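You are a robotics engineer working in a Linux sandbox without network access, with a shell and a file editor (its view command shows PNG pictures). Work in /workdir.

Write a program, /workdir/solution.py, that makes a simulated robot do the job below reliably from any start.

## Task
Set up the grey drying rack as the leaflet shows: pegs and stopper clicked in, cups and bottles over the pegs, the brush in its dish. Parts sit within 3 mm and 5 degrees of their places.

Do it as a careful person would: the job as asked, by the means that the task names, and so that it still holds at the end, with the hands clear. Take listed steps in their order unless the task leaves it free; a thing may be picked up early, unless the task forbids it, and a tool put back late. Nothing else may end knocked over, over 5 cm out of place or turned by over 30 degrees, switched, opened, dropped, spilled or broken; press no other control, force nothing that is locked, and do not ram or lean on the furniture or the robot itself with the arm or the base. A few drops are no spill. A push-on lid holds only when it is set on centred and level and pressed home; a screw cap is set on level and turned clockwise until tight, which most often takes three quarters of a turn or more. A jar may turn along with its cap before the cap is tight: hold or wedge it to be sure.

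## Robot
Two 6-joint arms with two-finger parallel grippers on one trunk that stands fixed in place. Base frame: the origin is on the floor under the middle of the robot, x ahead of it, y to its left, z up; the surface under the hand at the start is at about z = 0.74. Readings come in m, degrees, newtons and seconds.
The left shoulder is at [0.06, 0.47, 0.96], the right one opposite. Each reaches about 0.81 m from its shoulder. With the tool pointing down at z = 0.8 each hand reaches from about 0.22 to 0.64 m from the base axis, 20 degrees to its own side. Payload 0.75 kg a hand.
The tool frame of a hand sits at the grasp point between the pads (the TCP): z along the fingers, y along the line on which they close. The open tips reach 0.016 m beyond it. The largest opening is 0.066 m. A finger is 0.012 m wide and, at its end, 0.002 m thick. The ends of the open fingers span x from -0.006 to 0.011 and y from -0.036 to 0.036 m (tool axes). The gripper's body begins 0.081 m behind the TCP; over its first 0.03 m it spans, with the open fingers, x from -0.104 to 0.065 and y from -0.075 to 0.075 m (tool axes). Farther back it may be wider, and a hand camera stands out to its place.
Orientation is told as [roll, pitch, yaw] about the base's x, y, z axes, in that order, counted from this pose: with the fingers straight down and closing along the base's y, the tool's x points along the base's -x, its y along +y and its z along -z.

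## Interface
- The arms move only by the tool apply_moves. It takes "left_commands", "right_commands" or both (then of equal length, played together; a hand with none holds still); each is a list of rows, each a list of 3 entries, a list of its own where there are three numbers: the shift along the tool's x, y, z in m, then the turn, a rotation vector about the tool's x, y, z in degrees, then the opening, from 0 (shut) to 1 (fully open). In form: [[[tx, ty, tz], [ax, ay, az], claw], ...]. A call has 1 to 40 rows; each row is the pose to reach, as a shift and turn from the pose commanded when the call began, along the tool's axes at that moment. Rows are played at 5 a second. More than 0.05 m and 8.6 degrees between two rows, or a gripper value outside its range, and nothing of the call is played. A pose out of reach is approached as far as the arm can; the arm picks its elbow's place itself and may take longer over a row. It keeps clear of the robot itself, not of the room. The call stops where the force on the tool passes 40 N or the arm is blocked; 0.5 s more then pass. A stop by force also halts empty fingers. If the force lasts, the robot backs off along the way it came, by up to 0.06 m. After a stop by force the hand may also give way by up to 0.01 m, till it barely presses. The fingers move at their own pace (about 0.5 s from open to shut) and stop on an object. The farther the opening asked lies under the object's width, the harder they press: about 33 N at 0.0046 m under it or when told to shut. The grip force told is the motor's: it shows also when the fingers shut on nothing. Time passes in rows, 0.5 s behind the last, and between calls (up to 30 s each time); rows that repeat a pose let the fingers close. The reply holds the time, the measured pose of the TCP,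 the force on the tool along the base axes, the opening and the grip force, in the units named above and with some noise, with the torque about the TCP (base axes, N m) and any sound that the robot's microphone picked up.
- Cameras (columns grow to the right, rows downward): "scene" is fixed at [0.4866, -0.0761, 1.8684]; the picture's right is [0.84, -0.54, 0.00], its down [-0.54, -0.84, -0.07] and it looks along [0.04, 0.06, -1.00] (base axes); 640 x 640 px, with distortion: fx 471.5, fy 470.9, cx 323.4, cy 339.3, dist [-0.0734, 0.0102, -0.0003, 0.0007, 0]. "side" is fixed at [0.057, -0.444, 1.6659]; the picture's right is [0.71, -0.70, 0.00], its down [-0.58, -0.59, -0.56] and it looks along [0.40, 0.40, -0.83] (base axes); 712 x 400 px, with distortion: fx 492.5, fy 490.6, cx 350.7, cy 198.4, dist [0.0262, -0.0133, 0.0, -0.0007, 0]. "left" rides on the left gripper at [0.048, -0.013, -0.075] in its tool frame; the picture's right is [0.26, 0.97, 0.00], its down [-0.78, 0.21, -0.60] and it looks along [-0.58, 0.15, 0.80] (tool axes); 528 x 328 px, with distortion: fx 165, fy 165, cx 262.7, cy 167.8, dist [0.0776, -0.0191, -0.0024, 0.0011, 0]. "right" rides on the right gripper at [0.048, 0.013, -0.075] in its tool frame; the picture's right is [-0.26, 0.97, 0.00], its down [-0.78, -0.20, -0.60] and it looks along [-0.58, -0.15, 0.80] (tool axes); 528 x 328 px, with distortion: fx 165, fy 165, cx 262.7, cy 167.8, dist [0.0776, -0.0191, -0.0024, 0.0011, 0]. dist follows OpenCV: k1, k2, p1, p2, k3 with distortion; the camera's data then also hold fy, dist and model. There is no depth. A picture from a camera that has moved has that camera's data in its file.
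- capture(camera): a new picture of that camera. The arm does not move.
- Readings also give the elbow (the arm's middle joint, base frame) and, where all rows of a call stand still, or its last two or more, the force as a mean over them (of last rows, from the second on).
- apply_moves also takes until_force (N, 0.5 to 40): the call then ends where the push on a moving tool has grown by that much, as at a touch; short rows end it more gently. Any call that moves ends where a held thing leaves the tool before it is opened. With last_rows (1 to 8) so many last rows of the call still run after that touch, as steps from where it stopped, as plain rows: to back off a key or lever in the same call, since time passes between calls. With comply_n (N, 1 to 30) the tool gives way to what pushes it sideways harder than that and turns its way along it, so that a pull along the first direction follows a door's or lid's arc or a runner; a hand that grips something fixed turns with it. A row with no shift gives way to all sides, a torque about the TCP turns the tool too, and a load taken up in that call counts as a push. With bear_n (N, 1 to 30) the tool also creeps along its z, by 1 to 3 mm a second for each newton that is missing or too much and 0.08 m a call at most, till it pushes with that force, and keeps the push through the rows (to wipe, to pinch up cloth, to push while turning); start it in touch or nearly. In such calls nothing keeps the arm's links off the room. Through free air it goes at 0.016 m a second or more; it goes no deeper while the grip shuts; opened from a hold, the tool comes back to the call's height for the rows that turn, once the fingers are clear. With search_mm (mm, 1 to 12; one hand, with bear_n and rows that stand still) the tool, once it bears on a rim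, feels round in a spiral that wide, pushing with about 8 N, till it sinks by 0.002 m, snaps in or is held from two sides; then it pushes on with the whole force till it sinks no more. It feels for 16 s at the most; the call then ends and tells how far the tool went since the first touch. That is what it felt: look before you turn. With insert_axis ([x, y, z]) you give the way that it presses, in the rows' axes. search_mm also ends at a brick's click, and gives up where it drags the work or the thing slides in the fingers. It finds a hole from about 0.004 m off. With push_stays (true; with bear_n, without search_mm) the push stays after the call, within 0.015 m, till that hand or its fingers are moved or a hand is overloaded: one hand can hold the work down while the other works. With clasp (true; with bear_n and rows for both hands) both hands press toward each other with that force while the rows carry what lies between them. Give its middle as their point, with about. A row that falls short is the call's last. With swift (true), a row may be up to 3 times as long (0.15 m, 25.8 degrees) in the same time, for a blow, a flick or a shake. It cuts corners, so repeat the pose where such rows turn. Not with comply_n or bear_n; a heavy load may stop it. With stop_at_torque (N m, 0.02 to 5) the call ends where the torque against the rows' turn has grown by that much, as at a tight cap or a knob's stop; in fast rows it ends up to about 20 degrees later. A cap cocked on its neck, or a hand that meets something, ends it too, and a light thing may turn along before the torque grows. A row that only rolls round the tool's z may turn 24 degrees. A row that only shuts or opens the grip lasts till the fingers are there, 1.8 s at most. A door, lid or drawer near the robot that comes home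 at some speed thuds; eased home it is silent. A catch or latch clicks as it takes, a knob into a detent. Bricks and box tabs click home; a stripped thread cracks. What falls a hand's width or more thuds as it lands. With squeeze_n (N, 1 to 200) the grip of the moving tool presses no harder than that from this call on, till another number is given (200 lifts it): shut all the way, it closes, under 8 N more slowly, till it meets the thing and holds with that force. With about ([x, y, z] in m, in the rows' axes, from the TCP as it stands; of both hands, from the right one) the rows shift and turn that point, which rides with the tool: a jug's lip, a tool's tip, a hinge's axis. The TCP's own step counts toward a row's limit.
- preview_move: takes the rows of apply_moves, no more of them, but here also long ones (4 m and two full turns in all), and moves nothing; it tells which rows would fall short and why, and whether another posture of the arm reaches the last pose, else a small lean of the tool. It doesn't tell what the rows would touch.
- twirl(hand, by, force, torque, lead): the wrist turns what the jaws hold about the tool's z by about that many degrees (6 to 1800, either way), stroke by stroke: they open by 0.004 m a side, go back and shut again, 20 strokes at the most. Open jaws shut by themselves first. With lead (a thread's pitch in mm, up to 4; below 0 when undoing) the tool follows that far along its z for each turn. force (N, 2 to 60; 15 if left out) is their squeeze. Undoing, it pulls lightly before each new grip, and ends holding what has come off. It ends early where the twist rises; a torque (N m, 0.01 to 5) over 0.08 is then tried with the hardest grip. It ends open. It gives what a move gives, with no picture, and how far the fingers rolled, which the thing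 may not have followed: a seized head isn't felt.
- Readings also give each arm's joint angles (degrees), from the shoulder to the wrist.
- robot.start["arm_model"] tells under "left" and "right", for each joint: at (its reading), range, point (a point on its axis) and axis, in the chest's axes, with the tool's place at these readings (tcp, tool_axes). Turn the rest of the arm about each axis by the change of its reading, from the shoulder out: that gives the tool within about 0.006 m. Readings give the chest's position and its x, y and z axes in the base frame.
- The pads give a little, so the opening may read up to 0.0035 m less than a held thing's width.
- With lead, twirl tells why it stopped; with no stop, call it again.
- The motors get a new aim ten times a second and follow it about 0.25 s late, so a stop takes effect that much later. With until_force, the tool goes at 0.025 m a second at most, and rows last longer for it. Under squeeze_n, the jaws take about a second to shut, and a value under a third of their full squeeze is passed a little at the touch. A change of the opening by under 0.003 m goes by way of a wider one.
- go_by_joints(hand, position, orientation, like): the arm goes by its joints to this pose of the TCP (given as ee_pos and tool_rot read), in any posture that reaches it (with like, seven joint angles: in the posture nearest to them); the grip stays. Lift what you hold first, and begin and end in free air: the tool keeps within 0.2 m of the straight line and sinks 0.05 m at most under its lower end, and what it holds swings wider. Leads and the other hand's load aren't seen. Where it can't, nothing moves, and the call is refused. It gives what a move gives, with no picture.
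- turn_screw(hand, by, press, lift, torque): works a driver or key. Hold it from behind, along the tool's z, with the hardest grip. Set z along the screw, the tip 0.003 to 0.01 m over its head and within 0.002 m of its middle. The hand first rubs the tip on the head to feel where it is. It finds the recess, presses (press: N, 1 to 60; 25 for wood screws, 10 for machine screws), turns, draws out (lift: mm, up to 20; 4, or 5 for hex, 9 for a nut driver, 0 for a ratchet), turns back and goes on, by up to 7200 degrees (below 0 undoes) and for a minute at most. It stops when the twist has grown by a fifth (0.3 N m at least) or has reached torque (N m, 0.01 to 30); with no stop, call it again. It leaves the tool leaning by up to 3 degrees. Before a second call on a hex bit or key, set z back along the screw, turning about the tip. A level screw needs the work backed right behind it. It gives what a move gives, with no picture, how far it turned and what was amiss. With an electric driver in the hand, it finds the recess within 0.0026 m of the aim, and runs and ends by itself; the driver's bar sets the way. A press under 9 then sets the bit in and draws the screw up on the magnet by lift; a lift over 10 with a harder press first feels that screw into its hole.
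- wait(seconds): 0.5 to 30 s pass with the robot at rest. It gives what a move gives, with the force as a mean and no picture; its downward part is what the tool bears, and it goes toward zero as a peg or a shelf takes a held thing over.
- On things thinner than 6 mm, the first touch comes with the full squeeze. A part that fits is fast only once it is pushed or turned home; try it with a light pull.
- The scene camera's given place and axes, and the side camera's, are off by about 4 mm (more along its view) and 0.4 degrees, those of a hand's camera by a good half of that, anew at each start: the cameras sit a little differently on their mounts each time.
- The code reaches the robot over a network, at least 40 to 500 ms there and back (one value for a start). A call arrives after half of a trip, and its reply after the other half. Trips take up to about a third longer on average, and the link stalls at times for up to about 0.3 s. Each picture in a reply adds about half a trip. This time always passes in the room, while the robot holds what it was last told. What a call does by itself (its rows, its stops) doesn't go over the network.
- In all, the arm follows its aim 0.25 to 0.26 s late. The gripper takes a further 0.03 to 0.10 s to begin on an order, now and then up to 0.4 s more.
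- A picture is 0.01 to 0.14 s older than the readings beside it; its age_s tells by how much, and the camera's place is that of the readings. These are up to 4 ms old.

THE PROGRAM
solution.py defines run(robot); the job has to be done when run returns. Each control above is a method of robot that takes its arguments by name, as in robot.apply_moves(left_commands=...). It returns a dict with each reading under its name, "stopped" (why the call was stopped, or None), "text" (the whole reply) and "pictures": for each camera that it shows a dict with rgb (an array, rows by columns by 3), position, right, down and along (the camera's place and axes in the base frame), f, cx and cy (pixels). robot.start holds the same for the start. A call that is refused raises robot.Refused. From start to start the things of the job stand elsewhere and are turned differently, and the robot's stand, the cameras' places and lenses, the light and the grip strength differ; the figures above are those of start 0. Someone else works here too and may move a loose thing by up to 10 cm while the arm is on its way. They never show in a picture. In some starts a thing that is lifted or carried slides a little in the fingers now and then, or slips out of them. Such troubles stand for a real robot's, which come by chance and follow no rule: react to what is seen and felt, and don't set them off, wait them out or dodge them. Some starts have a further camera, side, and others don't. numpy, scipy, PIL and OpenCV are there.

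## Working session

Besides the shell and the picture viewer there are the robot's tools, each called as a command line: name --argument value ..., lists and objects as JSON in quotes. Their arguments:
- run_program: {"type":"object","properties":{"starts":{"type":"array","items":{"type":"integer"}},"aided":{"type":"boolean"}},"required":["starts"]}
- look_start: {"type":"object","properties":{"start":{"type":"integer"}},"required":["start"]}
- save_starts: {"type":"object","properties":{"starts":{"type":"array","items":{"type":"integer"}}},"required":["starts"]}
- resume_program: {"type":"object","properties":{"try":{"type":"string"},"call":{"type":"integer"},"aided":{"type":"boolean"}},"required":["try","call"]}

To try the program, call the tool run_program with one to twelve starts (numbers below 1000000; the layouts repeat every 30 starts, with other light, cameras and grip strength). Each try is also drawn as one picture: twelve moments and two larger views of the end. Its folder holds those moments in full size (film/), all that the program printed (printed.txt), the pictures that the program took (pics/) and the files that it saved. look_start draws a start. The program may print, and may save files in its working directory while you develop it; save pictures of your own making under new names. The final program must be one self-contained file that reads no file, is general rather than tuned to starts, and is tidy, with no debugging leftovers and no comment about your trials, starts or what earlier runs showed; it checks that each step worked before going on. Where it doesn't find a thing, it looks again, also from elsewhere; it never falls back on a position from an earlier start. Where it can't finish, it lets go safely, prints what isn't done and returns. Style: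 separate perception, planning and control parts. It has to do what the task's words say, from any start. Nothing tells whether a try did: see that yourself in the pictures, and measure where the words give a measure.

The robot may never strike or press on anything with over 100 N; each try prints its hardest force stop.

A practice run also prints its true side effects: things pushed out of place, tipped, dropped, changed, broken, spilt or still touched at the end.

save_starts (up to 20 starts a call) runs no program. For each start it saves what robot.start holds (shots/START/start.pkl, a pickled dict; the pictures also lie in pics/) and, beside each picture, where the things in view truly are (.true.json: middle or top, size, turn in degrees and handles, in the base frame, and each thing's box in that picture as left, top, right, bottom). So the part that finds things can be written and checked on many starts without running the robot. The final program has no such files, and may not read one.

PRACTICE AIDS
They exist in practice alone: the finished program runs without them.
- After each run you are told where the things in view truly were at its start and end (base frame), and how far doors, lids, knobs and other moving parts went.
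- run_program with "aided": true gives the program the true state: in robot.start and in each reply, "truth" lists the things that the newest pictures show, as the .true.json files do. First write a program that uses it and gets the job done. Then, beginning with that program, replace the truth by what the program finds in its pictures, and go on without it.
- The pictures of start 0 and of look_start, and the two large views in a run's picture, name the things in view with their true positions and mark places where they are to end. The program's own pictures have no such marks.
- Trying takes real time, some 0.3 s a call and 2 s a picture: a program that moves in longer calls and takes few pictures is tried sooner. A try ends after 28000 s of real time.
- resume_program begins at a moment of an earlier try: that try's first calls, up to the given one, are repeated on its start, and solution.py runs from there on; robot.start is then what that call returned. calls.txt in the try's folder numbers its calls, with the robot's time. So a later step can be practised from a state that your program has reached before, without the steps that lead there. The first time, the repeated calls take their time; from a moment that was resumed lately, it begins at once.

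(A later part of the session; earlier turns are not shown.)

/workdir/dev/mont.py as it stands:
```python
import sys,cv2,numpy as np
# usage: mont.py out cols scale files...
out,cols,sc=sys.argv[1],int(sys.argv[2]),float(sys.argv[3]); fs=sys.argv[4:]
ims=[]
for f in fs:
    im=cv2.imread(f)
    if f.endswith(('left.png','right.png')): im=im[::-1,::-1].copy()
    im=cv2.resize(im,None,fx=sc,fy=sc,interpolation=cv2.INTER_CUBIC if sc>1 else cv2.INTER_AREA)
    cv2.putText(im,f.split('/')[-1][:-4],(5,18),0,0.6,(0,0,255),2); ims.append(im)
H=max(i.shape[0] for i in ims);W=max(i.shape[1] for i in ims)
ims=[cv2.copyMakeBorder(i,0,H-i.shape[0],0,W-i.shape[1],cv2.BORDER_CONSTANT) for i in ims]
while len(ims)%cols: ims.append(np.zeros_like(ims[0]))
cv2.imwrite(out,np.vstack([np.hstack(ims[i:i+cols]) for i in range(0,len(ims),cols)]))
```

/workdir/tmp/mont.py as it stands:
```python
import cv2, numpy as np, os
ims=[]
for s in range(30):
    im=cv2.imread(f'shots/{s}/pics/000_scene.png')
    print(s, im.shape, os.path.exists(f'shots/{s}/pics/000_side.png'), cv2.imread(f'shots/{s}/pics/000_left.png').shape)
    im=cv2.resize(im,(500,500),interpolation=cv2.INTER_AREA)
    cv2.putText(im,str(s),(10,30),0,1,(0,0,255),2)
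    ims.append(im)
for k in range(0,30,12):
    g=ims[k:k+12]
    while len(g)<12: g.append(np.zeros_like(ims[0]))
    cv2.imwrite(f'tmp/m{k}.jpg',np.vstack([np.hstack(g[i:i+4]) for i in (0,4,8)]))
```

run_program --starts '[100,101,102,103,104,105,106,107,108,109,110,111]'

```text
start 100: the program ran to its end; ended at 940 s after 556 calls; force stops 0; side effects: none; picture: runs/018_start100/film.png
truly, at the start (base frame, m): grey drying rack middle [0.533, 0.0, 0.753], turned -93.0 degrees; yellow espresso cup middle [0.45, -0.358, 0.772], turned -90.0 degrees; blue espresso cup middle [0.45, -0.441, 0.772], turned -90.0 degrees; orange espresso cup middle [0.449, -0.275, 0.772], turned -90.0 degrees; orange espresso cup middle [0.535, -0.275, 0.772], turned -90.0 degrees; yellow espresso cup middle [0.536, -0.358, 0.772], turned -90.0 degrees; blue espresso cup middle [0.536, -0.441, 0.772], turned -90.0 degrees; pink drinking bottle middle [0.658, -0.417, 0.814], turned -90.0 degrees; purple drinking bottle middle [0.658, -0.297, 0.814], turned -90.0 degrees; white brush dish middle [0.59, 0.257, 0.756], turned -90.0 degrees; round pot brush middle [0.585, 0.402, 0.777], turned -90.0 degrees; short white peg middle [0.435, 0.41, 0.766], turned -90.0 degrees; short white peg middle [0.435, 0.332, 0.766], turned -90.0 degrees; short white peg middle [0.435, 0.254, 0.766], turned -90.0 degrees; short white peg middle [0.507, 0.41, 0.766], turned -90.0 degrees; short white peg middle [0.507, 0.332, 0.766], turned -90.0 degrees
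truly, at the end (base frame, m): grey drying rack middle [0.388, 0.001, 0.753], turned -86.0 degrees; yellow espresso cup middle [0.379, 0.12, 0.782], turned -89.0 degrees; blue espresso cup middle [0.383, 0.039, 0.782], turned -37.0 degrees; orange espresso cup middle [0.388, -0.043, 0.782], turned -68.0 degrees; orange espresso cup middle [0.297, 0.116, 0.782], turned -74.0 degrees; yellow espresso cup middle [0.301, 0.033, 0.782], turned -69.0 degrees; blue espresso cup middle [0.306, -0.048, 0.782], turned -34.0 degrees; pink drinking bottle middle [0.462, 0.12, 0.824], turned -54.0 degrees; purple drinking bottle middle [0.467, 0.021, 0.824], turned -56.0 degrees; white brush dish middle [0.47, -0.109, 0.766], turned -154.0 degrees; round pot brush middle [0.471, -0.108, 0.791], turned -168.0 degrees; short white peg middle [0.388, -0.043, 0.777], turned -137.0 degrees; short white peg middle [0.307, -0.048, 0.776], turned -124.0 degrees; short white peg middle [0.384, 0.039, 0.776], turned -101.0 degrees; short white peg middle [0.302, 0.034, 0.776], turned -137.0 degrees; short white peg middle [0.378, 0.121, 0.777], turned -121.0 degrees

start 101: the program ran to its end; ended at 1154 s after 622 calls; force stops 0; side effects: none; picture: runs/018_start101/film.png
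truly, at the start (base frame, m): grey drying rack middle [0.522, 0.008, 0.753], turned -90.0 degrees; yellow espresso cup middle [0.416, -0.32, 0.772], turned -91.0 degrees; blue espresso cup middle [0.414, -0.403, 0.772], turned -91.0 degrees; orange espresso cup middle [0.418, -0.237, 0.772], turned -91.0 degrees; orange espresso cup middle [0.504, -0.239, 0.772], turned -91.0 degrees; yellow espresso cup middle [0.502, -0.322, 0.772], turned -91.0 degrees; blue espresso cup middle [0.5, -0.405, 0.772], turned -91.0 degrees; pink drinking bottle middle [0.623, -0.384, 0.814], turned -91.0 degrees; purple drinking bottle middle [0.625, -0.264, 0.814], turned -91.0 degrees; white brush dish middle [0.616, 0.3, 0.756], turned -86.0 degrees; round pot brush middle [0.602, 0.444, 0.777], turned -86.0 degrees; short white peg middle [0.451, 0.443, 0.766], turned -86.0 degrees; short white peg middle [0.456, 0.365, 0.766], turned -86.0 degrees; short white peg middle [0.461, 0.287, 0.766], turned -86.0 degrees; short white peg middle [0.523, 0.447, 0.766], turned -86.0 degrees; short white peg middle [0.528, 0.369, 0.766], turned -86.0 degrees
truly, at the end (base frame, m): grey drying rack middle [0.395, 0.01, 0.753], turned -86.0 degrees; yellow espresso cup middle [0.385, 0.129, 0.782], turned -82.0 degrees; blue espresso cup middle [0.39, 0.048, 0.782], turned -44.0 degrees; orange espresso cup middle [0.395, -0.034, 0.782], turned -71.0 degrees; orange espresso cup middle [0.303, 0.125, 0.782], turned -81.0 degrees; yellow espresso cup middle [0.308, 0.042, 0.782], turned -75.0 degrees; blue espresso cup middle [0.313, -0.039, 0.782], turned -39.0 degrees; pink drinking bottle middle [0.469, 0.13, 0.824], turned -77.0 degrees; purple drinking bottle middle [0.475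, 0.03, 0.824], turned -55.0 degrees; white brush dish middle [0.478, -0.099, 0.766], turned -153.0 degrees; round pot brush middle [0.478, -0.099, 0.791], turned -172.0 degrees; short white peg middle [0.396, -0.034, 0.776], turned -136.0 degrees; short white peg middle [0.314, -0.039, 0.776], turned -134.0 degrees; short white peg middle [0.39, 0.048, 0.776], turned -113.0 degrees; short white peg middle [0.308, 0.042, 0.776], turned -142.0 degrees; short white peg middle [0.385, 0.13, 0.776], turned -125.0 degrees
Trying again, because the yellow cup does not go down.

start 102: the program ran to its end; ended at 1218 s after 618 calls; force stops 0; side effects: none; picture: runs/018_start102/film.png
truly, at the start (base frame, m): grey drying rack middle [0.537, 0.009, 0.753], turned -85.0 degrees; yellow espresso cup middle [0.42, -0.314, 0.772], turned -90.0 degrees; blue espresso cup middle [0.42, -0.397, 0.772], turned -90.0 degrees; orange espresso cup middle [0.419, -0.231, 0.772], turned -90.0 degrees; orange espresso cup middle [0.505, -0.231, 0.772], turned -90.0 degrees; yellow espresso cup middle [0.506, -0.314, 0.772], turned -90.0 degrees; blue espresso cup middle [0.506, -0.397, 0.772], turned -90.0 degrees; pink drinking bottle middle [0.628, -0.374, 0.814], turned -90.0 degrees; purple drinking bottle middle [0.628, -0.254, 0.814], turned -90.0 degrees; white brush dish middle [0.59, 0.257, 0.756], turned -90.0 degrees; round pot brush middle [0.585, 0.402, 0.777], turned -90.0 degrees; short white peg middle [0.435, 0.41, 0.766], turned -90.0 degrees; short white peg middle [0.435, 0.332, 0.766], turned -90.0 degrees; short white peg middle [0.435, 0.254, 0.766], turned -90.0 degrees; short white peg middle [0.507, 0.41, 0.766], turned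 -90.0 degrees; short white peg middle [0.507, 0.332, 0.766], turned -90.0 degrees
truly, at the end (base frame, m): grey drying rack middle [0.389, 0.003, 0.753], turned -86.0 degrees; yellow espresso cup middle [0.378, 0.121, 0.782], turned -84.0 degrees; blue espresso cup middle [0.383, 0.04, 0.782], turned -44.0 degrees; orange espresso cup middle [0.39, -0.041, 0.782], turned -71.0 degrees; orange espresso cup middle [0.296, 0.116, 0.782], turned -65.0 degrees; yellow espresso cup middle [0.302, 0.033, 0.782], turned -75.0 degrees; blue espresso cup middle [0.308, -0.048, 0.782], turned -40.0 degrees; pink drinking bottle middle [0.462, 0.124, 0.824], turned -28.0 degrees; purple drinking bottle middle [0.469, 0.025, 0.824], turned -57.0 degrees; white brush dish middle [0.472, -0.106, 0.766], turned -153.0 degrees; round pot brush middle [0.473, -0.106, 0.791], turned -105.0 degrees; short white peg middle [0.384, 0.041, 0.776], turned -130.0 degrees; short white peg middle [0.39, -0.041, 0.777], turned -127.0 degrees; short white peg middle [0.308, -0.047, 0.777], turned -120.0 degrees; short white peg middle [0.296, 0.116, 0.776], turned -136.0 degrees; short white peg middle [0.378, 0.123, 0.777], turned -122.0 degrees
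Trying again, because the stopper is not where it was.
Trying again, because the right arm has stopped (stopped in row 8 (right hand): the held thing left the tool; the commanded pose is now the measured one).

start 103: the program ran to its end; ended at 1112 s after 592 calls; force stops 0; side effects: none; picture: runs/018_start103/film.png
truly, at the start (base frame, m): grey drying rack middle [0.558, 0.001, 0.753], turned -89.0 degrees; yellow espresso cup middle [0.419, -0.337, 0.772], turned -91.0 degrees; blue espresso cup middle [0.417, -0.42, 0.772], turned -91.0 degrees; orange espresso cup middle [0.421, -0.254, 0.772], turned -91.0 degrees; orange espresso cup middle [0.506, -0.256, 0.772], turned -91.0 degrees; yellow espresso cup middle [0.505, -0.339, 0.772], turned -91.0 degrees; blue espresso cup middle [0.503, -0.422, 0.772], turned -91.0 degrees; pink drinking bottle middle [0.626, -0.401, 0.814], turned -91.0 degrees; purple drinking bottle middle [0.628, -0.281, 0.814], turned -91.0 degrees; white brush dish middle [0.627, 0.293, 0.756], turned -89.0 degrees; round pot brush middle [0.62, 0.438, 0.777], turned -89.0 degrees; short white peg middle [0.47, 0.445, 0.766], turned -89.0 degrees; short white peg middle [0.471, 0.367, 0.766], turned -89.0 degrees; short white peg middle [0.472, 0.289, 0.766], turned -89.0 degrees; short white peg middle [0.542, 0.446, 0.766], turned -89.0 degrees; short white peg middle [0.543, 0.368, 0.766], turned -89.0 degrees
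truly, at the end (base frame, m): grey drying rack middle [0.402, 0.007, 0.753], turned -85.0 degrees; yellow espresso cup middle [0.392, 0.127, 0.782], turned -95.0 degrees; blue espresso cup middle [0.398, 0.045, 0.782], turned -42.0 degrees; orange espresso cup middle [0.404, -0.037, 0.782], turned -70.0 degrees; orange espresso cup middle [0.309, 0.119, 0.782], turned -79.0 degrees; yellow espresso cup middle [0.315, 0.038, 0.782], turned -74.0 degrees; blue espresso cup middle [0.321, -0.043, 0.782], turned -38.0 degrees; pink drinking bottle middle [0.474, 0.127, 0.824], turned -73.0 degrees; purple drinking bottle middle [0.483, 0.028, 0.824], turned -59.0 degrees; white brush dish middle [0.487, -0.102, 0.766], turned 141.0 degrees; round pot brush middle [0.487, -0.102, 0.791], turned -174.0 degrees; short white peg middle [0.404, -0.037, 0.776], turned -144.0 degrees; short white peg middle [0.322, -0.044, 0.776], turned -141.0 degrees; short white peg middle [0.397, 0.044, 0.776], turned -114.0 degrees; short white peg middle [0.316, 0.038, 0.776], turned -145.0 degrees; short white peg middle [0.391, 0.126, 0.776], turned -123.0 degrees
Trying again, because the dish is not where it was.

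start 104: the program ran to its end; ended at 915 s after 570 calls; force stops 0; side effects: none; picture: runs/018_start104/film.png
truly, at the start (base frame, m): grey drying rack middle [0.52, 0.013, 0.753], turned -92.0 degrees; yellow espresso cup middle [0.424, -0.321, 0.772], turned -95.0 degrees; blue espresso cup middle [0.416, -0.404, 0.772], turned -95.0 degrees; orange espresso cup middle [0.431, -0.239, 0.772], turned -95.0 degrees; orange espresso cup middle [0.517, -0.246, 0.772], turned -95.0 degrees; yellow espresso cup middle [0.509, -0.329, 0.772], turned -95.0 degrees; blue espresso cup middle [0.502, -0.412, 0.772], turned -95.0 degrees; pink drinking bottle middle [0.626, -0.4, 0.814], turned -95.0 degrees; purple drinking bottle middle [0.636, -0.28, 0.814], turned -95.0 degrees; white brush dish middle [0.59, 0.257, 0.756], turned -90.0 degrees; round pot brush middle [0.585, 0.402, 0.777], turned -90.0 degrees; short white peg middle [0.435, 0.41, 0.766], turned -90.0 degrees; short white peg middle [0.435, 0.332, 0.766], turned -90.0 degrees; short white peg middle [0.435, 0.254, 0.766], turned -90.0 degrees; short white peg middle [0.507, 0.41, 0.766], turned -90.0 degrees; short white peg middle [0.507, 0.332, 0.766], turned -90.0 degrees
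truly, at the end (base frame, m): grey drying rack middle [0.383, 0.003, 0.753], turned -86.0 degrees; yellow espresso cup middle [0.373, 0.122, 0.782], turned -85.0 degrees; blue espresso cup middle [0.378, 0.041, 0.782], turned -48.0 degrees; orange espresso cup middle [0.384, -0.041, 0.782], turned -74.0 degrees; orange espresso cup middle [0.291, 0.116, 0.782], turned -68.0 degrees; yellow espresso cup middle [0.296, 0.035, 0.782], turned -78.0 degrees; blue espresso cup middle [0.302, -0.046, 0.782], turned -43.0 degrees; pink drinking bottle middle [0.457, 0.124, 0.824], turned -16.0 degrees; purple drinking bottle middle [0.463, 0.023, 0.824], turned -63.0 degrees; white brush dish middle [0.466, -0.106, 0.766], turned -153.0 degrees; round pot brush middle [0.466, -0.107, 0.791], turned -169.0 degrees; short white peg middle [0.384, -0.041, 0.776], turned -138.0 degrees; short white peg middle [0.302, -0.047, 0.776], turned -132.0 degrees; short white peg middle [0.378, 0.041, 0.776], turned -113.0 degrees; short white peg middle [0.296, 0.035, 0.776], turned -141.0 degrees; short white peg middle [0.291, 0.117, 0.776], turned -129.0 degrees

start 105: the program ran to its end; ended at 935 s after 564 calls; force stops 0; side effects: none; picture: runs/018_start105/film.png
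truly, at the start (base frame, m): grey drying rack middle [0.557, 0.016, 0.753], turned -93.0 degrees; yellow espresso cup middle [0.421, -0.343, 0.772], turned -88.0 degrees; blue espresso cup middle [0.423, -0.426, 0.772], turned -88.0 degrees; orange espresso cup middle [0.419, -0.26, 0.772], turned -88.0 degrees; orange espresso cup middle [0.505, -0.257, 0.772], turned -88.0 degrees; yellow espresso cup middle [0.507, -0.34, 0.772], turned -88.0 degrees; blue espresso cup middle [0.509, -0.423, 0.772], turned -88.0 degrees; pink drinking bottle middle [0.631, -0.397, 0.814], turned -88.0 degrees; purple drinking bottle middle [0.627, -0.277, 0.814], turned -88.0 degrees; white brush dish middle [0.59, 0.257, 0.756], turned -90.0 degrees; round pot brush middle [0.585, 0.402, 0.777], turned -90.0 degrees; short white peg middle [0.435, 0.41, 0.766], turned -90.0 degrees; short white peg middle [0.435, 0.332, 0.766], turned -90.0 degrees; short white peg middle [0.435, 0.254, 0.766], turned -90.0 degrees; short white peg middle [0.507, 0.41, 0.766], turned -90.0 degrees; short white peg middle [0.507, 0.332, 0.766], turned -90.0 degrees
truly, at the end (base frame, m): grey drying rack middle [0.393, 0.003, 0.753], turned -86.0 degrees; yellow espresso cup middle [0.383, 0.123, 0.782], turned -91.0 degrees; blue espresso cup middle [0.389, 0.041, 0.782], turned -38.0 degrees; orange espresso cup middle [0.394, -0.041, 0.782], turned -67.0 degrees; orange espresso cup middle [0.301, 0.116, 0.782], turned -76.0 degrees; yellow espresso cup middle [0.307, 0.036, 0.782], turned -70.0 degrees; blue espresso cup middle [0.312, -0.047, 0.782], turned -35.0 degrees; pink drinking bottle middle [0.466, 0.123, 0.824], turned -70.0 degrees; purple drinking bottle middle [0.473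, 0.022, 0.824], turned -57.0 degrees; white brush dish middle [0.476, -0.106, 0.766], turned -154.0 degrees; round pot brush middle [0.477, -0.107, 0.791], turned -168.0 degrees; short white peg middle [0.394, -0.041, 0.776], turned -138.0 degrees; short white peg middle [0.388, 0.041, 0.776], turned -125.0 degrees; short white peg middle [0.312, -0.047, 0.777], turned -125.0 degrees; short white peg middle [0.301, 0.117, 0.776], turned -139.0 degrees; short white peg middle [0.383, 0.123, 0.776], turned -120.0 degrees

start 106: the program ran to its end; ended at 1018 s after 540 calls; force stops 0; side effects: none; picture: runs/018_start106/film.png
truly, at the start (base frame, m): grey drying rack middle [0.533, 0.009, 0.753], turned -96.0 degrees; yellow espresso cup middle [0.463, -0.347, 0.772], turned -92.0 degrees; blue espresso cup middle [0.46, -0.43, 0.772], turned -92.0 degrees; orange espresso cup middle [0.466, -0.264, 0.772], turned -92.0 degrees; orange espresso cup middle [0.552, -0.267, 0.772], turned -92.0 degrees; yellow espresso cup middle [0.549, -0.35, 0.772], turned -92.0 degrees; blue espresso cup middle [0.546, -0.433, 0.772], turned -92.0 degrees; pink drinking bottle middle [0.669, -0.414, 0.814], turned -92.0 degrees; purple drinking bottle middle [0.673, -0.294, 0.814], turned -92.0 degrees; white brush dish middle [0.595, 0.273, 0.756], turned -89.0 degrees; round pot brush middle [0.588, 0.418, 0.777], turned -89.0 degrees; short white peg middle [0.438, 0.424, 0.766], turned -89.0 degrees; short white peg middle [0.439, 0.346, 0.766], turned -89.0 degrees; short white peg middle [0.44, 0.268, 0.766], turned -89.0 degrees; short white peg middle [0.51, 0.425, 0.766], turned -89.0 degrees; short white peg middle [0.511, 0.347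, 0.766], turned -89.0 degrees
truly, at the end (base frame, m): grey drying rack middle [0.379, -0.001, 0.753], turned -87.0 degrees; yellow espresso cup middle [0.371, 0.119, 0.782], turned -77.0 degrees; blue espresso cup middle [0.375, 0.037, 0.782], turned -40.0 degrees; orange espresso cup middle [0.379, -0.046, 0.782], turned -66.0 degrees; orange espresso cup middle [0.288, 0.114, 0.782], turned -76.0 degrees; yellow espresso cup middle [0.293, 0.032, 0.782], turned -71.0 degrees; blue espresso cup middle [0.297, -0.05, 0.782], turned -36.0 degrees; pink drinking bottle middle [0.453, 0.118, 0.824], turned -57.0 degrees; purple drinking bottle middle [0.459, 0.018, 0.824], turned -57.0 degrees; white brush dish middle [0.461, -0.112, 0.766], turned -155.0 degrees; round pot brush middle [0.461, -0.112, 0.791], turned 146.0 degrees; short white peg middle [0.379, -0.045, 0.776], turned -135.0 degrees; short white peg middle [0.297, -0.05, 0.776], turned -136.0 degrees; short white peg middle [0.375, 0.037, 0.776], turned -113.0 degrees; short white peg middle [0.293, 0.032, 0.776], turned -140.0 degrees; short white peg middle [0.37, 0.119, 0.776], turned -123.0 degrees

start 107: the program ran to its end; ended at 945 s after 600 calls; force stops 0; side effects: none; picture: runs/018_start107/film.png
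truly, at the start (base frame, m): grey drying rack middle [0.561, 0.01, 0.753], turned -90.0 degrees; yellow espresso cup middle [0.429, -0.308, 0.772], turned -98.0 degrees; blue espresso cup middle [0.418, -0.39, 0.772], turned -98.0 degrees; orange espresso cup middle [0.44, -0.225, 0.772], turned -98.0 degrees; orange espresso cup middle [0.526, -0.237, 0.772], turned -98.0 degrees; yellow espresso cup middle [0.514, -0.319, 0.772], turned -98.0 degrees; blue espresso cup middle [0.503, -0.402, 0.772], turned -98.0 degrees; pink drinking bottle middle [0.627, -0.395, 0.814], turned -98.0 degrees; purple drinking bottle middle [0.643, -0.276, 0.814], turned -98.0 degrees; white brush dish middle [0.588, 0.245, 0.756], turned -92.0 degrees; round pot brush middle [0.586, 0.39, 0.777], turned -92.0 degrees; short white peg middle [0.437, 0.402, 0.766], turned -92.0 degrees; short white peg middle [0.435, 0.324, 0.766], turned -92.0 degrees; short white peg middle [0.433, 0.246, 0.766], turned -92.0 degrees; short white peg middle [0.509, 0.401, 0.766], turned -92.0 degrees; short white peg middle [0.507, 0.323, 0.766], turned -92.0 degrees
truly, at the end (base frame, m): grey drying rack middle [0.39, 0.008, 0.753], turned -86.0 degrees; yellow espresso cup middle [0.379, 0.128, 0.782], turned -89.0 degrees; blue espresso cup middle [0.385, 0.045, 0.782], turned -48.0 degrees; orange espresso cup middle [0.392, -0.035, 0.782], turned -78.0 degrees; orange espresso cup middle [0.297, 0.12, 0.782], turned -71.0 degrees; yellow espresso cup middle [0.303, 0.04, 0.782], turned -81.0 degrees; blue espresso cup middle [0.309, -0.043, 0.782], turned -47.0 degrees; pink drinking bottle middle [0.462, 0.129, 0.824], turned -79.0 degrees; purple drinking bottle middle [0.471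, 0.029, 0.824], turned -55.0 degrees; white brush dish middle [0.474, -0.101, 0.766], turned -154.0 degrees; round pot brush middle [0.475, -0.101, 0.791], turned -172.0 degrees; short white peg middle [0.385, 0.046, 0.776], turned -134.0 degrees; short white peg middle [0.309, -0.042, 0.777], turned -145.0 degrees; short white peg middle [0.391, -0.036, 0.776], turned -121.0 degrees; short white peg middle [0.379, 0.127, 0.776], turned -125.0 degrees; short white peg middle [0.297, 0.121, 0.776], turned -132.0 degrees
Trying again, because the purple bottle does not go down.

start 108: the program ran to its end; ended at 939 s after 573 calls; force stops 0; side effects: none; picture: runs/018_start108/film.png
truly, at the start (base frame, m): grey drying rack middle [0.532, 0.008, 0.753], turned -95.0 degrees; yellow espresso cup middle [0.439, -0.32, 0.772], turned -92.0 degrees; blue espresso cup middle [0.436, -0.403, 0.772], turned -92.0 degrees; orange espresso cup middle [0.442, -0.237, 0.772], turned -92.0 degrees; orange espresso cup middle [0.528, -0.241, 0.772], turned -92.0 degrees; yellow espresso cup middle [0.525, -0.324, 0.772], turned -92.0 degrees; blue espresso cup middle [0.522, -0.407, 0.772], turned -92.0 degrees; pink drinking bottle middle [0.644, -0.389, 0.814], turned -92.0 degrees; purple drinking bottle middle [0.649, -0.269, 0.814], turned -92.0 degrees; white brush dish middle [0.59, 0.257, 0.756], turned -90.0 degrees; round pot brush middle [0.585, 0.402, 0.777], turned -90.0 degrees; short white peg middle [0.435, 0.41, 0.766], turned -90.0 degrees; short white peg middle [0.435, 0.332, 0.766], turned -90.0 degrees; short white peg middle [0.435, 0.254, 0.766], turned -90.0 degrees; short white peg middle [0.507, 0.41, 0.766], turned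 -90.0 degrees; short white peg middle [0.507, 0.332, 0.766], turned -90.0 degrees
truly, at the end (base frame, m): grey drying rack middle [0.394, 0.008, 0.753], turned -86.0 degrees; yellow espresso cup middle [0.385, 0.128, 0.782], turned -82.0 degrees; blue espresso cup middle [0.39, 0.047, 0.782], turned -44.0 degrees; orange espresso cup middle [0.395, -0.035, 0.782], turned -71.0 degrees; orange espresso cup middle [0.302, 0.123, 0.782], turned -80.0 degrees; yellow espresso cup middle [0.308, 0.041, 0.782], turned -76.0 degrees; blue espresso cup middle [0.313, -0.041, 0.782], turned -40.0 degrees; pink drinking bottle middle [0.469, 0.127, 0.824], turned -14.0 degrees; purple drinking bottle middle [0.475, 0.028, 0.824], turned -60.0 degrees; white brush dish middle [0.477, -0.102, 0.766], turned -152.0 degrees; round pot brush middle [0.477, -0.102, 0.791], turned -168.0 degrees; short white peg middle [0.39, 0.046, 0.776], turned -146.0 degrees; short white peg middle [0.313, -0.041, 0.776], turned -133.0 degrees; short white peg middle [0.395, -0.036, 0.776], turned -117.0 degrees; short white peg middle [0.303, 0.123, 0.776], turned -141.0 degrees; short white peg middle [0.385, 0.128, 0.776], turned -122.0 degrees

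start 109: the program ran to its end; ended at 1017 s after 636 calls; force stops 0; side effects: none; picture: runs/018_start109/film.png
truly, at the start (base frame, m): grey drying rack middle [0.545, 0.024, 0.753], turned -90.0 degrees; yellow espresso cup middle [0.431, -0.349, 0.772], turned -93.0 degrees; blue espresso cup middle [0.427, -0.432, 0.772], turned -93.0 degrees; orange espresso cup middle [0.436, -0.266, 0.772], turned -93.0 degrees; orange espresso cup middle [0.522, -0.271, 0.772], turned -93.0 degrees; yellow espresso cup middle [0.517, -0.354, 0.772], turned -93.0 degrees; blue espresso cup middle [0.513, -0.437, 0.772], turned -93.0 degrees; pink drinking bottle middle [0.636, -0.42, 0.814], turned -93.0 degrees; purple drinking bottle middle [0.642, -0.3, 0.814], turned -93.0 degrees; white brush dish middle [0.59, 0.257, 0.756], turned -90.0 degrees; round pot brush middle [0.585, 0.402, 0.777], turned -90.0 degrees; short white peg middle [0.435, 0.41, 0.766], turned -90.0 degrees; short white peg middle [0.435, 0.332, 0.766], turned -90.0 degrees; short white peg middle [0.435, 0.254, 0.766], turned -90.0 degrees; short white peg middle [0.507, 0.41, 0.766], turned -90.0 degrees; short white peg middle [0.507, 0.332, 0.766], turned -90.0 degrees
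truly, at the end (base frame, m): grey drying rack middle [0.389, 0.003, 0.753], turned -86.0 degrees; yellow espresso cup middle [0.378, 0.122, 0.782], turned -79.0 degrees; blue espresso cup middle [0.384, 0.041, 0.782], turned -41.0 degrees; orange espresso cup middle [0.39, -0.041, 0.782], turned -69.0 degrees; orange espresso cup middle [0.295, 0.116, 0.782], turned -78.0 degrees; yellow espresso cup middle [0.301, 0.034, 0.782], turned -72.0 degrees; blue espresso cup middle [0.307, -0.048, 0.782], turned -37.0 degrees; pink drinking bottle middle [0.462, 0.124, 0.824], turned -26.0 degrees; purple drinking bottle middle [0.468, 0.024, 0.824], turned -57.0 degrees; white brush dish middle [0.472, -0.106, 0.766], turned -154.0 degrees; round pot brush middle [0.474, -0.106, 0.791], turned -169.0 degrees; short white peg middle [0.39, -0.041, 0.777], turned -135.0 degrees; short white peg middle [0.308, -0.047, 0.776], turned -138.0 degrees; short white peg middle [0.384, 0.041, 0.776], turned -113.0 degrees; short white peg middle [0.302, 0.034, 0.776], turned -141.0 degrees; short white peg middle [0.295, 0.116, 0.776], turned -130.0 degrees
Trying again, because the left hand's camera cannot make out the rack.

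start 110: the program ran to its end; ended at 1349 s after 677 calls; force stops 0; side effects: none; picture: runs/018_start110/film.png
truly, at the start (base frame, m): grey drying rack middle [0.529, 0.006, 0.753], turned -86.0 degrees; yellow espresso cup middle [0.435, -0.339, 0.772], turned -95.0 degrees; blue espresso cup middle [0.427, -0.422, 0.772], turned -95.0 degrees; orange espresso cup middle [0.443, -0.257, 0.772], turned -95.0 degrees; orange espresso cup middle [0.528, -0.265, 0.772], turned -95.0 degrees; yellow espresso cup middle [0.521, -0.347, 0.772], turned -95.0 degrees; blue espresso cup middle [0.513, -0.43, 0.772], turned -95.0 degrees; pink drinking bottle middle [0.636, -0.418, 0.814], turned -95.0 degrees; purple drinking bottle middle [0.648, -0.299, 0.814], turned -95.0 degrees; white brush dish middle [0.59, 0.257, 0.756], turned -90.0 degrees; round pot brush middle [0.585, 0.402, 0.777], turned -90.0 degrees; short white peg middle [0.435, 0.41, 0.766], turned -90.0 degrees; short white peg middle [0.435, 0.332, 0.766], turned -90.0 degrees; short white peg middle [0.435, 0.254, 0.766], turned -90.0 degrees; short white peg middle [0.507, 0.41, 0.766], turned -90.0 degrees; short white peg middle [0.507, 0.332, 0.766], turned -90.0 degrees
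truly, at the end (base frame, m): grey drying rack middle [0.395, 0.006, 0.753], turned -86.0 degrees; yellow espresso cup middle [0.385, 0.125, 0.782], turned -117.0 degrees; blue espresso cup middle [0.391, 0.044, 0.782], turned -44.0 degrees; orange espresso cup middle [0.396, -0.039, 0.782], turned -22.0 degrees; orange espresso cup middle [0.302, 0.119, 0.782], turned -80.0 degrees; yellow espresso cup middle [0.308, 0.037, 0.782], turned -76.0 degrees; blue espresso cup middle [0.314, -0.045, 0.782], turned -40.0 degrees; pink drinking bottle middle [0.47, 0.125, 0.824], turned -29.0 degrees; purple drinking bottle middle [0.476, 0.026, 0.824], turned -61.0 degrees; white brush dish middle [0.478, -0.105, 0.766], turned -154.0 degrees; round pot brush middle [0.478, -0.104, 0.791], turned -170.0 degrees; short white peg middle [0.391, 0.044, 0.776], turned -109.0 degrees; short white peg middle [0.309, 0.038, 0.776], turned -141.0 degrees; short white peg middle [0.386, 0.125, 0.776], turned -114.0 degrees; short white peg middle [0.304, 0.12, 0.776], turned -119.0 degrees; tall green peg middle [0.476, 0.026, 0.801], turned -116.0 degrees
Trying again, because the rack is not where it was.
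Trying again, because the right arm has stopped (stopped in row 8 (right hand): the held thing left the tool; the commanded pose is now the measured one).

start 111: the program ran to its end; ended at 1031 s after 590 calls; force stops 0; side effects: none; picture: runs/018_start111/film.png
truly, at the start (base frame, m): grey drying rack middle [0.568, 0.01, 0.753], turned -92.0 degrees; yellow espresso cup middle [0.425, -0.334, 0.772], turned -93.0 degrees; blue espresso cup middle [0.421, -0.417, 0.772], turned -93.0 degrees; orange espresso cup middle [0.43, -0.251, 0.772], turned -93.0 degrees; orange espresso cup middle [0.515, -0.256, 0.772], turned -93.0 degrees; yellow espresso cup middle [0.511, -0.339, 0.772], turned -93.0 degrees; blue espresso cup middle [0.506, -0.422, 0.772], turned -93.0 degrees; pink drinking bottle middle [0.629, -0.405, 0.814], turned -93.0 degrees; purple drinking bottle middle [0.636, -0.286, 0.814], turned -93.0 degrees; white brush dish middle [0.596, 0.255, 0.756], turned -90.0 degrees; round pot brush middle [0.591, 0.4, 0.777], turned -90.0 degrees; short white peg middle [0.441, 0.407, 0.766], turned -90.0 degrees; short white peg middle [0.441, 0.329, 0.766], turned -90.0 degrees; short white peg middle [0.442, 0.251, 0.766], turned -90.0 degrees; short white peg middle [0.513, 0.408, 0.766], turned -90.0 degrees; short white peg middle [0.513, 0.33, 0.766], turned -90.0 degrees
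truly, at the end (base frame, m): grey drying rack middle [0.385, 0.002, 0.753], turned -86.0 degrees; yellow espresso cup middle [0.374, 0.122, 0.782], turned -82.0 degrees; blue espresso cup middle [0.38, 0.041, 0.782], turned -44.0 degrees; orange espresso cup middle [0.387, -0.042, 0.782], turned -71.0 degrees; orange espresso cup middle [0.293, 0.115, 0.782], turned -65.0 degrees; yellow espresso cup middle [0.297, 0.034, 0.782], turned -75.0 degrees; blue espresso cup middle [0.304, -0.049, 0.782], turned -39.0 degrees; pink drinking bottle middle [0.458, 0.123, 0.824], turned -14.0 degrees; purple drinking bottle middle [0.465, 0.024, 0.824], turned -61.0 degrees; white brush dish middle [0.469, -0.107, 0.766], turned -154.0 degrees; round pot brush middle [0.47, -0.108, 0.791], turned -168.0 degrees; short white peg middle [0.386, -0.042, 0.777], turned -144.0 degrees; short white peg middle [0.305, -0.048, 0.777], turned -138.0 degrees; short white peg middle [0.38, 0.04, 0.777], turned -113.0 degrees; short white peg middle [0.299, 0.033, 0.776], turned -135.0 degrees; short white peg middle [0.374, 0.121, 0.776], turned -122.0 degrees
```

```bash
cd /workdir; cat > dev/judge.py <<'EOF'
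"""stdin: per line: start rx ry ryaw | 10 things (x y in mm) | pegs (x y)"""
import sys,numpy as np
from scipy.optimize import least_squares
np.set_printoptions(precision=1,suppress=True,linewidth=200)
ST=np.array([[-85,120],[-85,38],[-85,-44],[-3,120],[-3,38],[-3,-44],[81,115],[81,15]],float)
SE=np.vstack([ST[[3,4,5,0,1,2,6,7]],[[74,-115],[74,-115]]]); ALL=[]
for l in sys.stdin:
    if not l.strip(): continue
    a,b,c=[np.array(x.split(),float) for x in l.split('|')]; b=b.reshape(-1,2); c=c.reshape(-1,2)
    loc=lambda p,x:(p-x[:2])@np.array([[np.cos(x[2]),-np.sin(x[2])],[np.sin(x[2]),np.cos(x[2])]])
    x0=np.r_[a[1:3],np.radians(a[3]+90)]; k=[np.argmin(np.linalg.norm(ST-p,axis=1)) for p in loc(c,x0)]
    x=least_squares(lambda x:np.r_[(loc(c,x)-ST[k]).ravel(),x[:2]-x0[:2]],x0).x
    e=loc(b,x)-SE; d=np.linalg.norm(e,axis=1); ALL.append(e)
    print(int(a[0]),'max %.1f'%d.max(),d,'pegs %.1f'%np.linalg.norm(loc(c,x)-ST[k],axis=1).max(),'brush',e[9])
print('mean',np.mean(ALL,0).T,'\nsd',np.std(ALL,0).T)
EOF
python dev/judge.py <<'EOF'
100 388 1 -86|379 120 383 39 388 -43 297 116 301 33 306 -48 462 120 467 21 470 -109 471 -108|388 -43 307 -48 384 39 302 34 378 121
101 395 10 -86|385 129 390 48 395 -34 303 125 308 42 313 -39 469 130 475 30 478 -99 478 -99|396 -34 314 -39 390 48 308 42 385 130
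102 389 3 -86|378 121 383 40 390 -41 296 116 302 33 308 -48 462 124 469 25 472 -106 473 -106|384 41 390 -41 308 -47 296 116 378 123
103 402 7 -85|392 127 398 45 404 -37 309 119 315 38 321 -43 474 127 483 28 487 -102 487 -102|404 -37 322 -44 397 44 316 38 391 126
104 383 3 -86|373 122 378 41 384 -41 291 116 296 35 302 -46 457 124 463 23 466 -106 466 -107|384 -41 302 -47 378 41 296 35 291 117
105 393 3 -86|383 123 389 41 394 -41 301 116 307 36 312 -47 466 123 473 22 476 -106 477 -107|394 -41 388 41 312 -47 301 117 383 123
106 379 -1 -87|371 119 375 37 379 -46 288 114 293 32 297 -50 453 118 459 18 461 -112 461 -112|379 -45 297 -50 375 37 293 32 370 119
107 390 8 -86|379 128 385 45 392 -35 297 120 303 40 309 -43 462 129 471 29 474 -101 475 -101|385 46 309 -42 391 -36 379 127 297 121
108 394 8 -86|385 128 390 47 395 -35 302 123 308 41 313 -41 469 127 475 28 477 -102 477 -102|390 46 313 -41 395 -36 303 123 385 128
109 389 3 -86|378 122 384 41 390 -41 295 116 301 34 307 -48 462 124 468 24 472 -106 474 -106|390 -41 308 -47 384 41 302 34 295 116
110 395 6 -86|385 125 391 44 396 -39 302 119 308 37 314 -45 470 125 476 26 478 -105 478 -104|391 44 309 38 386 125 304 120 476 26
111 385 2 -86|374 122 380 41 387 -42 293 115 297 34 304 -49 458 123 465 24 469 -107 470 -108|386 -42 305 -48 380 40 299 33 374 121
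EOF
for s in 101 102 103 107 109 110; do echo == $s; grep -B5 -A3 TROUBLE runs/018_start$s/log.txt | cut -c1-190; done
```

```text
100 max 1.7 [1.  0.4 0.4 0.6 1.1 0.6 1.1 1.6 0.4 1.7] pegs 0.6 brush [1.4 1. ]
101 max 1.0 [0.8 0.1 0.6 0.8 0.5 0.9 0.4 0.7 1.  1. ] pegs 0.5 brush [0.9 0.5]
102 max 1.7 [1.6 1.1 0.2 0.5 1.7 1.  0.2 1.  0.2 1.1] pegs 0.5 brush [1.1 0. ]
103 max 1.5 [1.5 1.  0.5 0.7 0.4 1.2 1.1 0.3 1.1 1.1] pegs 0.6 brush [1.1 0. ]
104 max 1.0 [0.8 0.3 0.3 1.  0.2 0.7 0.8 0.7 0.8 0.7] pegs 0.4 brush [ 0.6 -0.5]
105 max 1.7 [0.5 0.8 0.3 1.1 1.  0.5 0.8 1.6 0.9 1.7] pegs 0.5 brush [ 1.6 -0.5]
106 max 1.2 [1.1 0.5 0.9 0.1 0.4 0.4 1.2 0.8 1.2 1.2] pegs 0.5 brush [ 1.1 -0.4]
107 max 2.2 [0.6 0.6 1.7 1.4 0.4 0.8 1.  0.8 1.2 2.2] pegs 0.4 brush [2.2 0.2]
108 max 1.3 [0.3 1.1 1.  1.  0.1 0.3 0.8 0.  1.3 1.3] pegs 0.4 brush [1.3 0.1]
109 max 1.8 [1.1 0.6 0.1 0.3 0.8 1.3 0.9 1.1 0.4 1.8] pegs 0.6 brush [ 1.7 -0.5]
110 max 2.2 [0.7 0.6 0.7 2.2 1.7 1.6 0.6 0.3 1.1 1.1] pegs 0.6 brush [1.  0.4]
111 max 1.8 [0.6 1.4 0.7 0.9 1.4 0.8 0.3 1.1 0.6 1.8] pegs 0.8 brush [ 1.5 -1. ]
mean [[ 0.4  0.2  0.2 -0.1 -0.3 -0.3 -0.2 -0.4  0.7  1.3]
 [-0.2  0.3  0.1 -0.4 -0.3 -0.3 -0.2 -0.1  0.1 -0. ]] 
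sd [[0.5 0.5 0.5 0.7 0.5 0.4 0.6 0.6 0.4 0.4]
 [0.7 0.6 0.5 0.6 0.7 0.7 0.5 0.7 0.4 0.5]]
== 101
 392  708.2 held [ 0.2 -0.3 -0. ] [ 0.3  0.4 -0. ] 0.86 124 gap 50.5
 392  708.2 rack seen [0.5 0.8 0.5] [ 0.1 -0.  -0. ] 0.96 256
 394  711.2 held [-0.1 -0.  -0. ] [-0.1 -0.4 -0. ] 0.93 133 gap 50.5
 394  711.2 rack seen [-0.4  0.1  0.6] [ 0.1  0.  -0.1] 0.93 165
 400  719.5 set down [1.3 1.2 5.7] [ 0.  -0.2 -0.4] [-11.0, -21.4, 2.2]
 400  719.5 TROUBLE the yellow cup does not go down
 403  727.2 held [ 0.2  0.1 -0.1] [ 0.  -0.3 -0. ] 0.87 123 gap 50.5
 405  731.2 set down [-0.7 -0.5  0.6] [-0.   0.1  0. ] [-3.6, -1.5, 1.5]
 406  732.6 released [-1.3 -0.7 -0.1] [-0.2  0.2  0.1]
== 102
 328  629.5 press 19.0 [-1.2  1.9  0. ] [ 0.7 -0.5  0.2] [-1.6 -1.8  0.1] [2.5, -2.5, 20.0] 20.8
 331  635.1 CHECKPOINT 331 step 8
 332  635.1 PLAN stopper [589.5 332.9 744. ] left 25 -15 -64 cost 0.2
 334  640.4 take stopper [0. 0. 0.] [-0.  0.  0.] 0.00 0
 334  640.4 or [647.2 384.4 743.9] lean 0 to 0 rating -1.00 support 0.10
 334  640.4 TROUBLE the stopper is not where it was
 337  647.4 rack located [(array([392.3,   4.4, 753.9]), 4.2, 0.91), (array([392.3,   4.4, 753.9]), 4.2, 0.92)]
 338  647.4 PLAN stopper [533.5 347.9 744. ] left 25 -14 -65 cost 0.2
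 340  654.4 take stopper [ 1.7 -2.1 -1.3] [-0. -0. -0.] 0.92 55
--
 500  948.7 take brush [1.5 0.2 0.9] [-0.  0.  0.] 0.91 105
 502  952.3 take brush [ 0.5  0.2 -0.9] [ 0.  0. -0.] 0.89 126
 503  954.5 at grasp [ 0.8 -0.2  0.4] [-0.  -0.3  0.1]
 504  956.1 gap 30.4 expected 31.5 [ 1.8 -0.3  0.9] [-0.1 -0.3 -0.2]
 506  960.1    reply apply_moves stopped in row 8 (right hand): the held thing left the tool; the commanded pose is now the measured one ['stopped in row 8 (right hand): the held thing left 
 506  960.1 TROUBLE the right arm has stopped (stopped in row 8 (right hand): the held thing left the tool; the commanded pose is now the measured one)
 510  966.6 rack located [(array([392.3,   4.7, 753.7]), 4.1, 0.86), (array([392.3,   4.7, 753.7]), 4.1, 0.86)]
 513  972.0 take brush [-1.6 -6.4 -0.8] [ 4.4 -0.3 -0.6] 0.31 33
 513  972.0 or [ 320.5 -416.9  763.7] lean 92 to -94 rating 0.73 support 0.88
== 103
  55  109.2 set down [-1.5  0.4  1.1] [-0.   0.2 -0.1] [-5.9, 11.8, 2.8]
  56  110.7 released [-1.7  0.5  1.2] [ 0.1  0.2 -0.4]
  58  112.5 PLAN dish [290. -40. 740.] right 15 62 36 cost 0.0
  61  124.3 take dish [-5.4  0.2 -0.1] [ 0. -0.  0.] 0.03 4
  61  124.3 or [261.2 -63.4 740. ] lean 0 to 0 rating -1.00 support 0.03
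  61  124.3 TROUBLE the dish is not where it was
  64  131.4 rack located [(array([549.8,  -3.7, 753.2]), 0.4, 0.83), (array([549.8,  -3.7, 753.2]), 0.4, 0.83)]
  65  131.4 PLAN dish [245.3 -92.  740. ] right 15 124 36 cost 2.5
  67  141.6 take dish [-2.5 -2.5 -0.9] [-0.  0.  0.] 0.90 105
== 107
 539  814.8 held [1.2 2.3 0. ] [ 0.8 -0.6  0. ] 0.58 97 gap 54.4
 539  814.8 rack out of sight
 541  818.3 held [-0.8 -1.4 -0.2] [-0.5  0.1 -0. ] 0.59 99 gap 54.4
 541  818.3 rack seen [0.1 0.3 0.1] [ 0. -0.  0.] 0.89 91
 547  828.1 set down [1.5 0.8 8.9] [ 0.5 -0.5 -0.2] [-11.7, -14.8, 32.4]
 547  828.1 TROUBLE the purple bottle does not go down
 550  835.7 held [ 7.1  2.4 -8.9] [ 1.5 -4.   0. ] 1.00 167 gap 54.4
 551  838.1 set down [-0.4 -0.8  0.1] [-0.  -0.1 -0.1] [-12.9, -3.9, 0.1]
 552  839.3 released [ 0.1 -1.2  1.8] [-0.2  0.1 -0.2]
== 109
  16   23.8 cal left [ 0.4  0.1 -0.5] [ 0.  -0.   0.1] 0.94 405
  18   26.9 cal left [1.1 0.1 0.3] [0.1 0.1 0.1] 0.94 417
  20   30.4 cal left [-0.4  0.3  0.4] [ 0.  -0.2 -0.1] 0.98 375
  22   34.1 cal left [4.6 0.2 2.3] [ 1.   1.  -0.2] 0.25 131
  24   39.7 rack located [(array([549.7,  17.9, 753.6]), -0.4, 0.27), (array([491.8,  18.3, 753.9]), -0.2, 0.74)]
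  24   39.7 TROUBLE the left hand's camera cannot make out the rack
  25   39.7 rack located [(array([491.8,  18.4, 753.9]), -0.2, 0.74), (array([491.8,  18.3, 753.9]), -0.2, 0.74)]
  27   45.8 cal left [-0.1 -0.2 -1.5] [-0.7 -0.7 -0.3] 0.95 504
  29   48.9 cal left [-0.1  0.5 -1.9] [ 0.9 -0.7 -0.1] 0.98 477
== 110
 391  742.2 gap 50.5 expected 50.5 [2.  0.5 1.9] [ 0.1 -0.6  0.4]
 394  750.6 held [-2.6 -3.   3. ] [ 2.6  3.8 -0. ] 0.33 53 gap 48.2
 394  750.6 rack seen [-0.4  0.1 -1.3] [-0.1  0.1  0. ] 0.77 171
 396  754.0 held [ 0.7 -0.7 -0.7] [0.2 0.2 0. ] 0.13 20 gap 48.2
 396  754.0 rack seen [-0.9  0.3 -1.1] [ 0.   0.1 -0.3] 0.41 89
 396  754.0 TROUBLE the rack is not where it was
 399  762.9 held [3.4 5.5 4.9] [ 1.1 -2.9  0. ] 0.19 27 gap 48.2
 401  767.2 set down [0.5 0.4 1.3] [ 0.  -0.1  0.1] [-6.8, -1.0, 3.0]
 402  768.8 released [-0.1 -0.1  0.9] [-0.2  0.1  0.2]
--
 472  915.1 take orange cup [-0.9 -0.6  0.3] [-1.  -0.3  0.5] 1.00 122
 475  921.1 take orange cup [-0.1  0.2  0.2] [-0.1 -0.1 -0.2] 0.94 169
 476  923.1 at grasp [0.7 0.7 0.7] [ 0.1 -0.2  0.1]
 477  924.6 gap 48.9 expected 50.5 [2.2 6.3 3.4] [ 1.  -0.3  0.3]
 479  928.7    reply apply_moves stopped in row 8 (right hand): the held thing left the tool; the commanded pose is now the measured one ['stopped in row 8 (right hand): the held thing left 
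 479  928.7 TROUBLE the right arm has stopped (stopped in row 8 (right hand): the held thing left the tool; the commanded pose is now the measured one)
 483  940.0 rack located [(array([394.1,   6.1, 753.8]), 3.8, 0.91), (array([394.1,   6.1, 753.8]), 3.8, 0.91)]
 486  946.1 take orange cup [0.3 3.6 7.5] [ 1.1 -1.4 -0.2] 1.00 113
 486  946.1 or [ 390.7 -276.2  780.2] lean 103 to -19 rating 1.00 support 1.00
```

```bash
cd /workdir; awk '$1>=383 && $1<=492' runs/018_start110/log.txt | grep -vE "rack seen|CHECKPOINT|located" | cut -c1-150 | sed -n '1,24p;56,80p'; cd runs; python ../dev/mont.py ../tmp/v.png 3 0.6 018_start110/shots/0394_held.jpg 018_start110/shots/0396_held.jpg 018_start110/shots/0475_take.jpg 018_start107/shots/0539_held.jpg 018_start107/shots/0541_held.jpg 018_start101/shots/0394_held.jpg
```

```text
 383  726.6 inspect dish [-0.1 -0.5  0.1] [-0. -0.  0.] 1.00 | free [-0.2 -0.6  0.2] [-0.1 -0.5  0. ] 1.00
 383  726.6 RESULT dish [-0.1 -0.4  0.1] lean 0.1
 384  726.6 PLAN yellow cup [ 433.4 -340.4  744. ] right 30 49 62 cost 1.6
 386  732.8 take yellow cup [ 1.7  2.  -0.3] [-0. -0. -0.] 0.92 122
 389  738.2 take yellow cup [0.  0.1 0.1] [-0. -0. -0.] 0.75 137
 390  740.2 at grasp [ 0.3 -0.2  0.5] [-0.3 -0.4  0.2]
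 391  742.2 gap 50.5 expected 50.5 [2.  0.5 1.9] [ 0.1 -0.6  0.4]
 394  750.6 held [-2.6 -3.   3. ] [ 2.6  3.8 -0. ] 0.33 53 gap 48.2
 396  754.0 held [ 0.7 -0.7 -0.7] [0.2 0.2 0. ] 0.13 20 gap 48.2
 396  754.0 TROUBLE the rack is not where it was
 399  762.9 held [3.4 5.5 4.9] [ 1.1 -2.9  0. ] 0.19 27 gap 48.2
 401  767.2 set down [0.5 0.4 1.3] [ 0.  -0.1  0.1] [-6.8, -1.0, 3.0]
 402  768.8 released [-0.1 -0.1  0.9] [-0.2  0.1  0.2]
 409  782.5 take yellow cup [2.4 2.9 0.1] [ 0.5 -0.4 -0.2] 0.89 99
 409  782.5 or [ 401.9 -377.3  771.7] lean 93 to 49 rating 0.77 support 0.89
 411  786.6 take yellow cup [ 0.6  0.1 -0.2] [ 0.4 -0.1  1.1] 0.88 99
 411  786.6 or [ 402.8 -377.1  771.5] lean 93 to 50 rating 1.01 support 0.99
 411  786.6 CARRY yellow cup [ 403.  -377.3  771.2] lean 92 to 51 right 80 -15 -15 [ 424.8 -333.4  754.9] lean 24 cost 6.4
 413  793.2 take yellow cup [-0.9 -0.   0.4] [-1.6  1.3 -1.4] 1.00 128
 416  799.6 take yellow cup [-0.1  0.2 -0. ] [-1.  -1.2 -0. ] 0.90 171
 417  801.8 at grasp [ 1.1 -0.1 -0.6] [ 0.2 -0.1 -0.1]
 418  803.4 gap 48.9 expected 50.5 [ 0.8 -0.3 -0.9] [0.3 0.1 0.1]
 421  811.1 held [-0.1  0.4  0. ] [ 0.6  0.1 -0.2] 0.88 142 gap 48.9
 422  814.0 set down [-0.4 -0.1  2.5] [ 0.3  0.  -0.4] [-5.2, -4.1, 5.1]
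 472  915.1 take orange cup [-0.9 -0.6  0.3] [-1.  -0.3  0.5] 1.00 122
 475  921.1 take orange cup [-0.1  0.2  0.2] [-0.1 -0.1 -0.2] 0.94 169
 476  923.1 at grasp [0.7 0.7 0.7] [ 0.1 -0.2  0.1]
 477  924.6 gap 48.9 expected 50.5 [2.2 6.3 3.4] [ 1.  -0.3  0.3]
 479  928.7    reply apply_moves stopped in row 8 (right hand): the held thing left the tool; the commanded pose is now the measured one ['stopped in 
 479  928.7 TROUBLE the right arm has stopped (stopped in row 8 (right hand): the held thing left the tool; the commanded pose is now the measured one
 486  946.1 take orange cup [0.3 3.6 7.5] [ 1.1 -1.4 -0.2] 1.00 113
 486  946.1 or [ 390.7 -276.2  780.2] lean 103 to -19 rating 1.00 support 1.00
 488  950.2 take orange cup [-0.3  0.7  0.4] [0.2 0.3 0.3] 1.00 117
 488  950.2 or [ 390.6 -275.1  778.9] lean 101 to -19 rating 0.95 support 1.00
 488  950.2 CARRY orange cup [ 390.6 -275.1  779.6] lean 102 to -19 right 80 0 -15 [ 424.8 -333.4  754.9] lean 24 cost 10.1
 490  955.7 take orange cup [ 0.6 -0.6 -1.5] [-0.1 -0.1 -0.3] 0.98 131
 492  959.9 take orange cup [-0.1  0.1  0.4] [-2.9  1.1  0.7] 0.86 161
```

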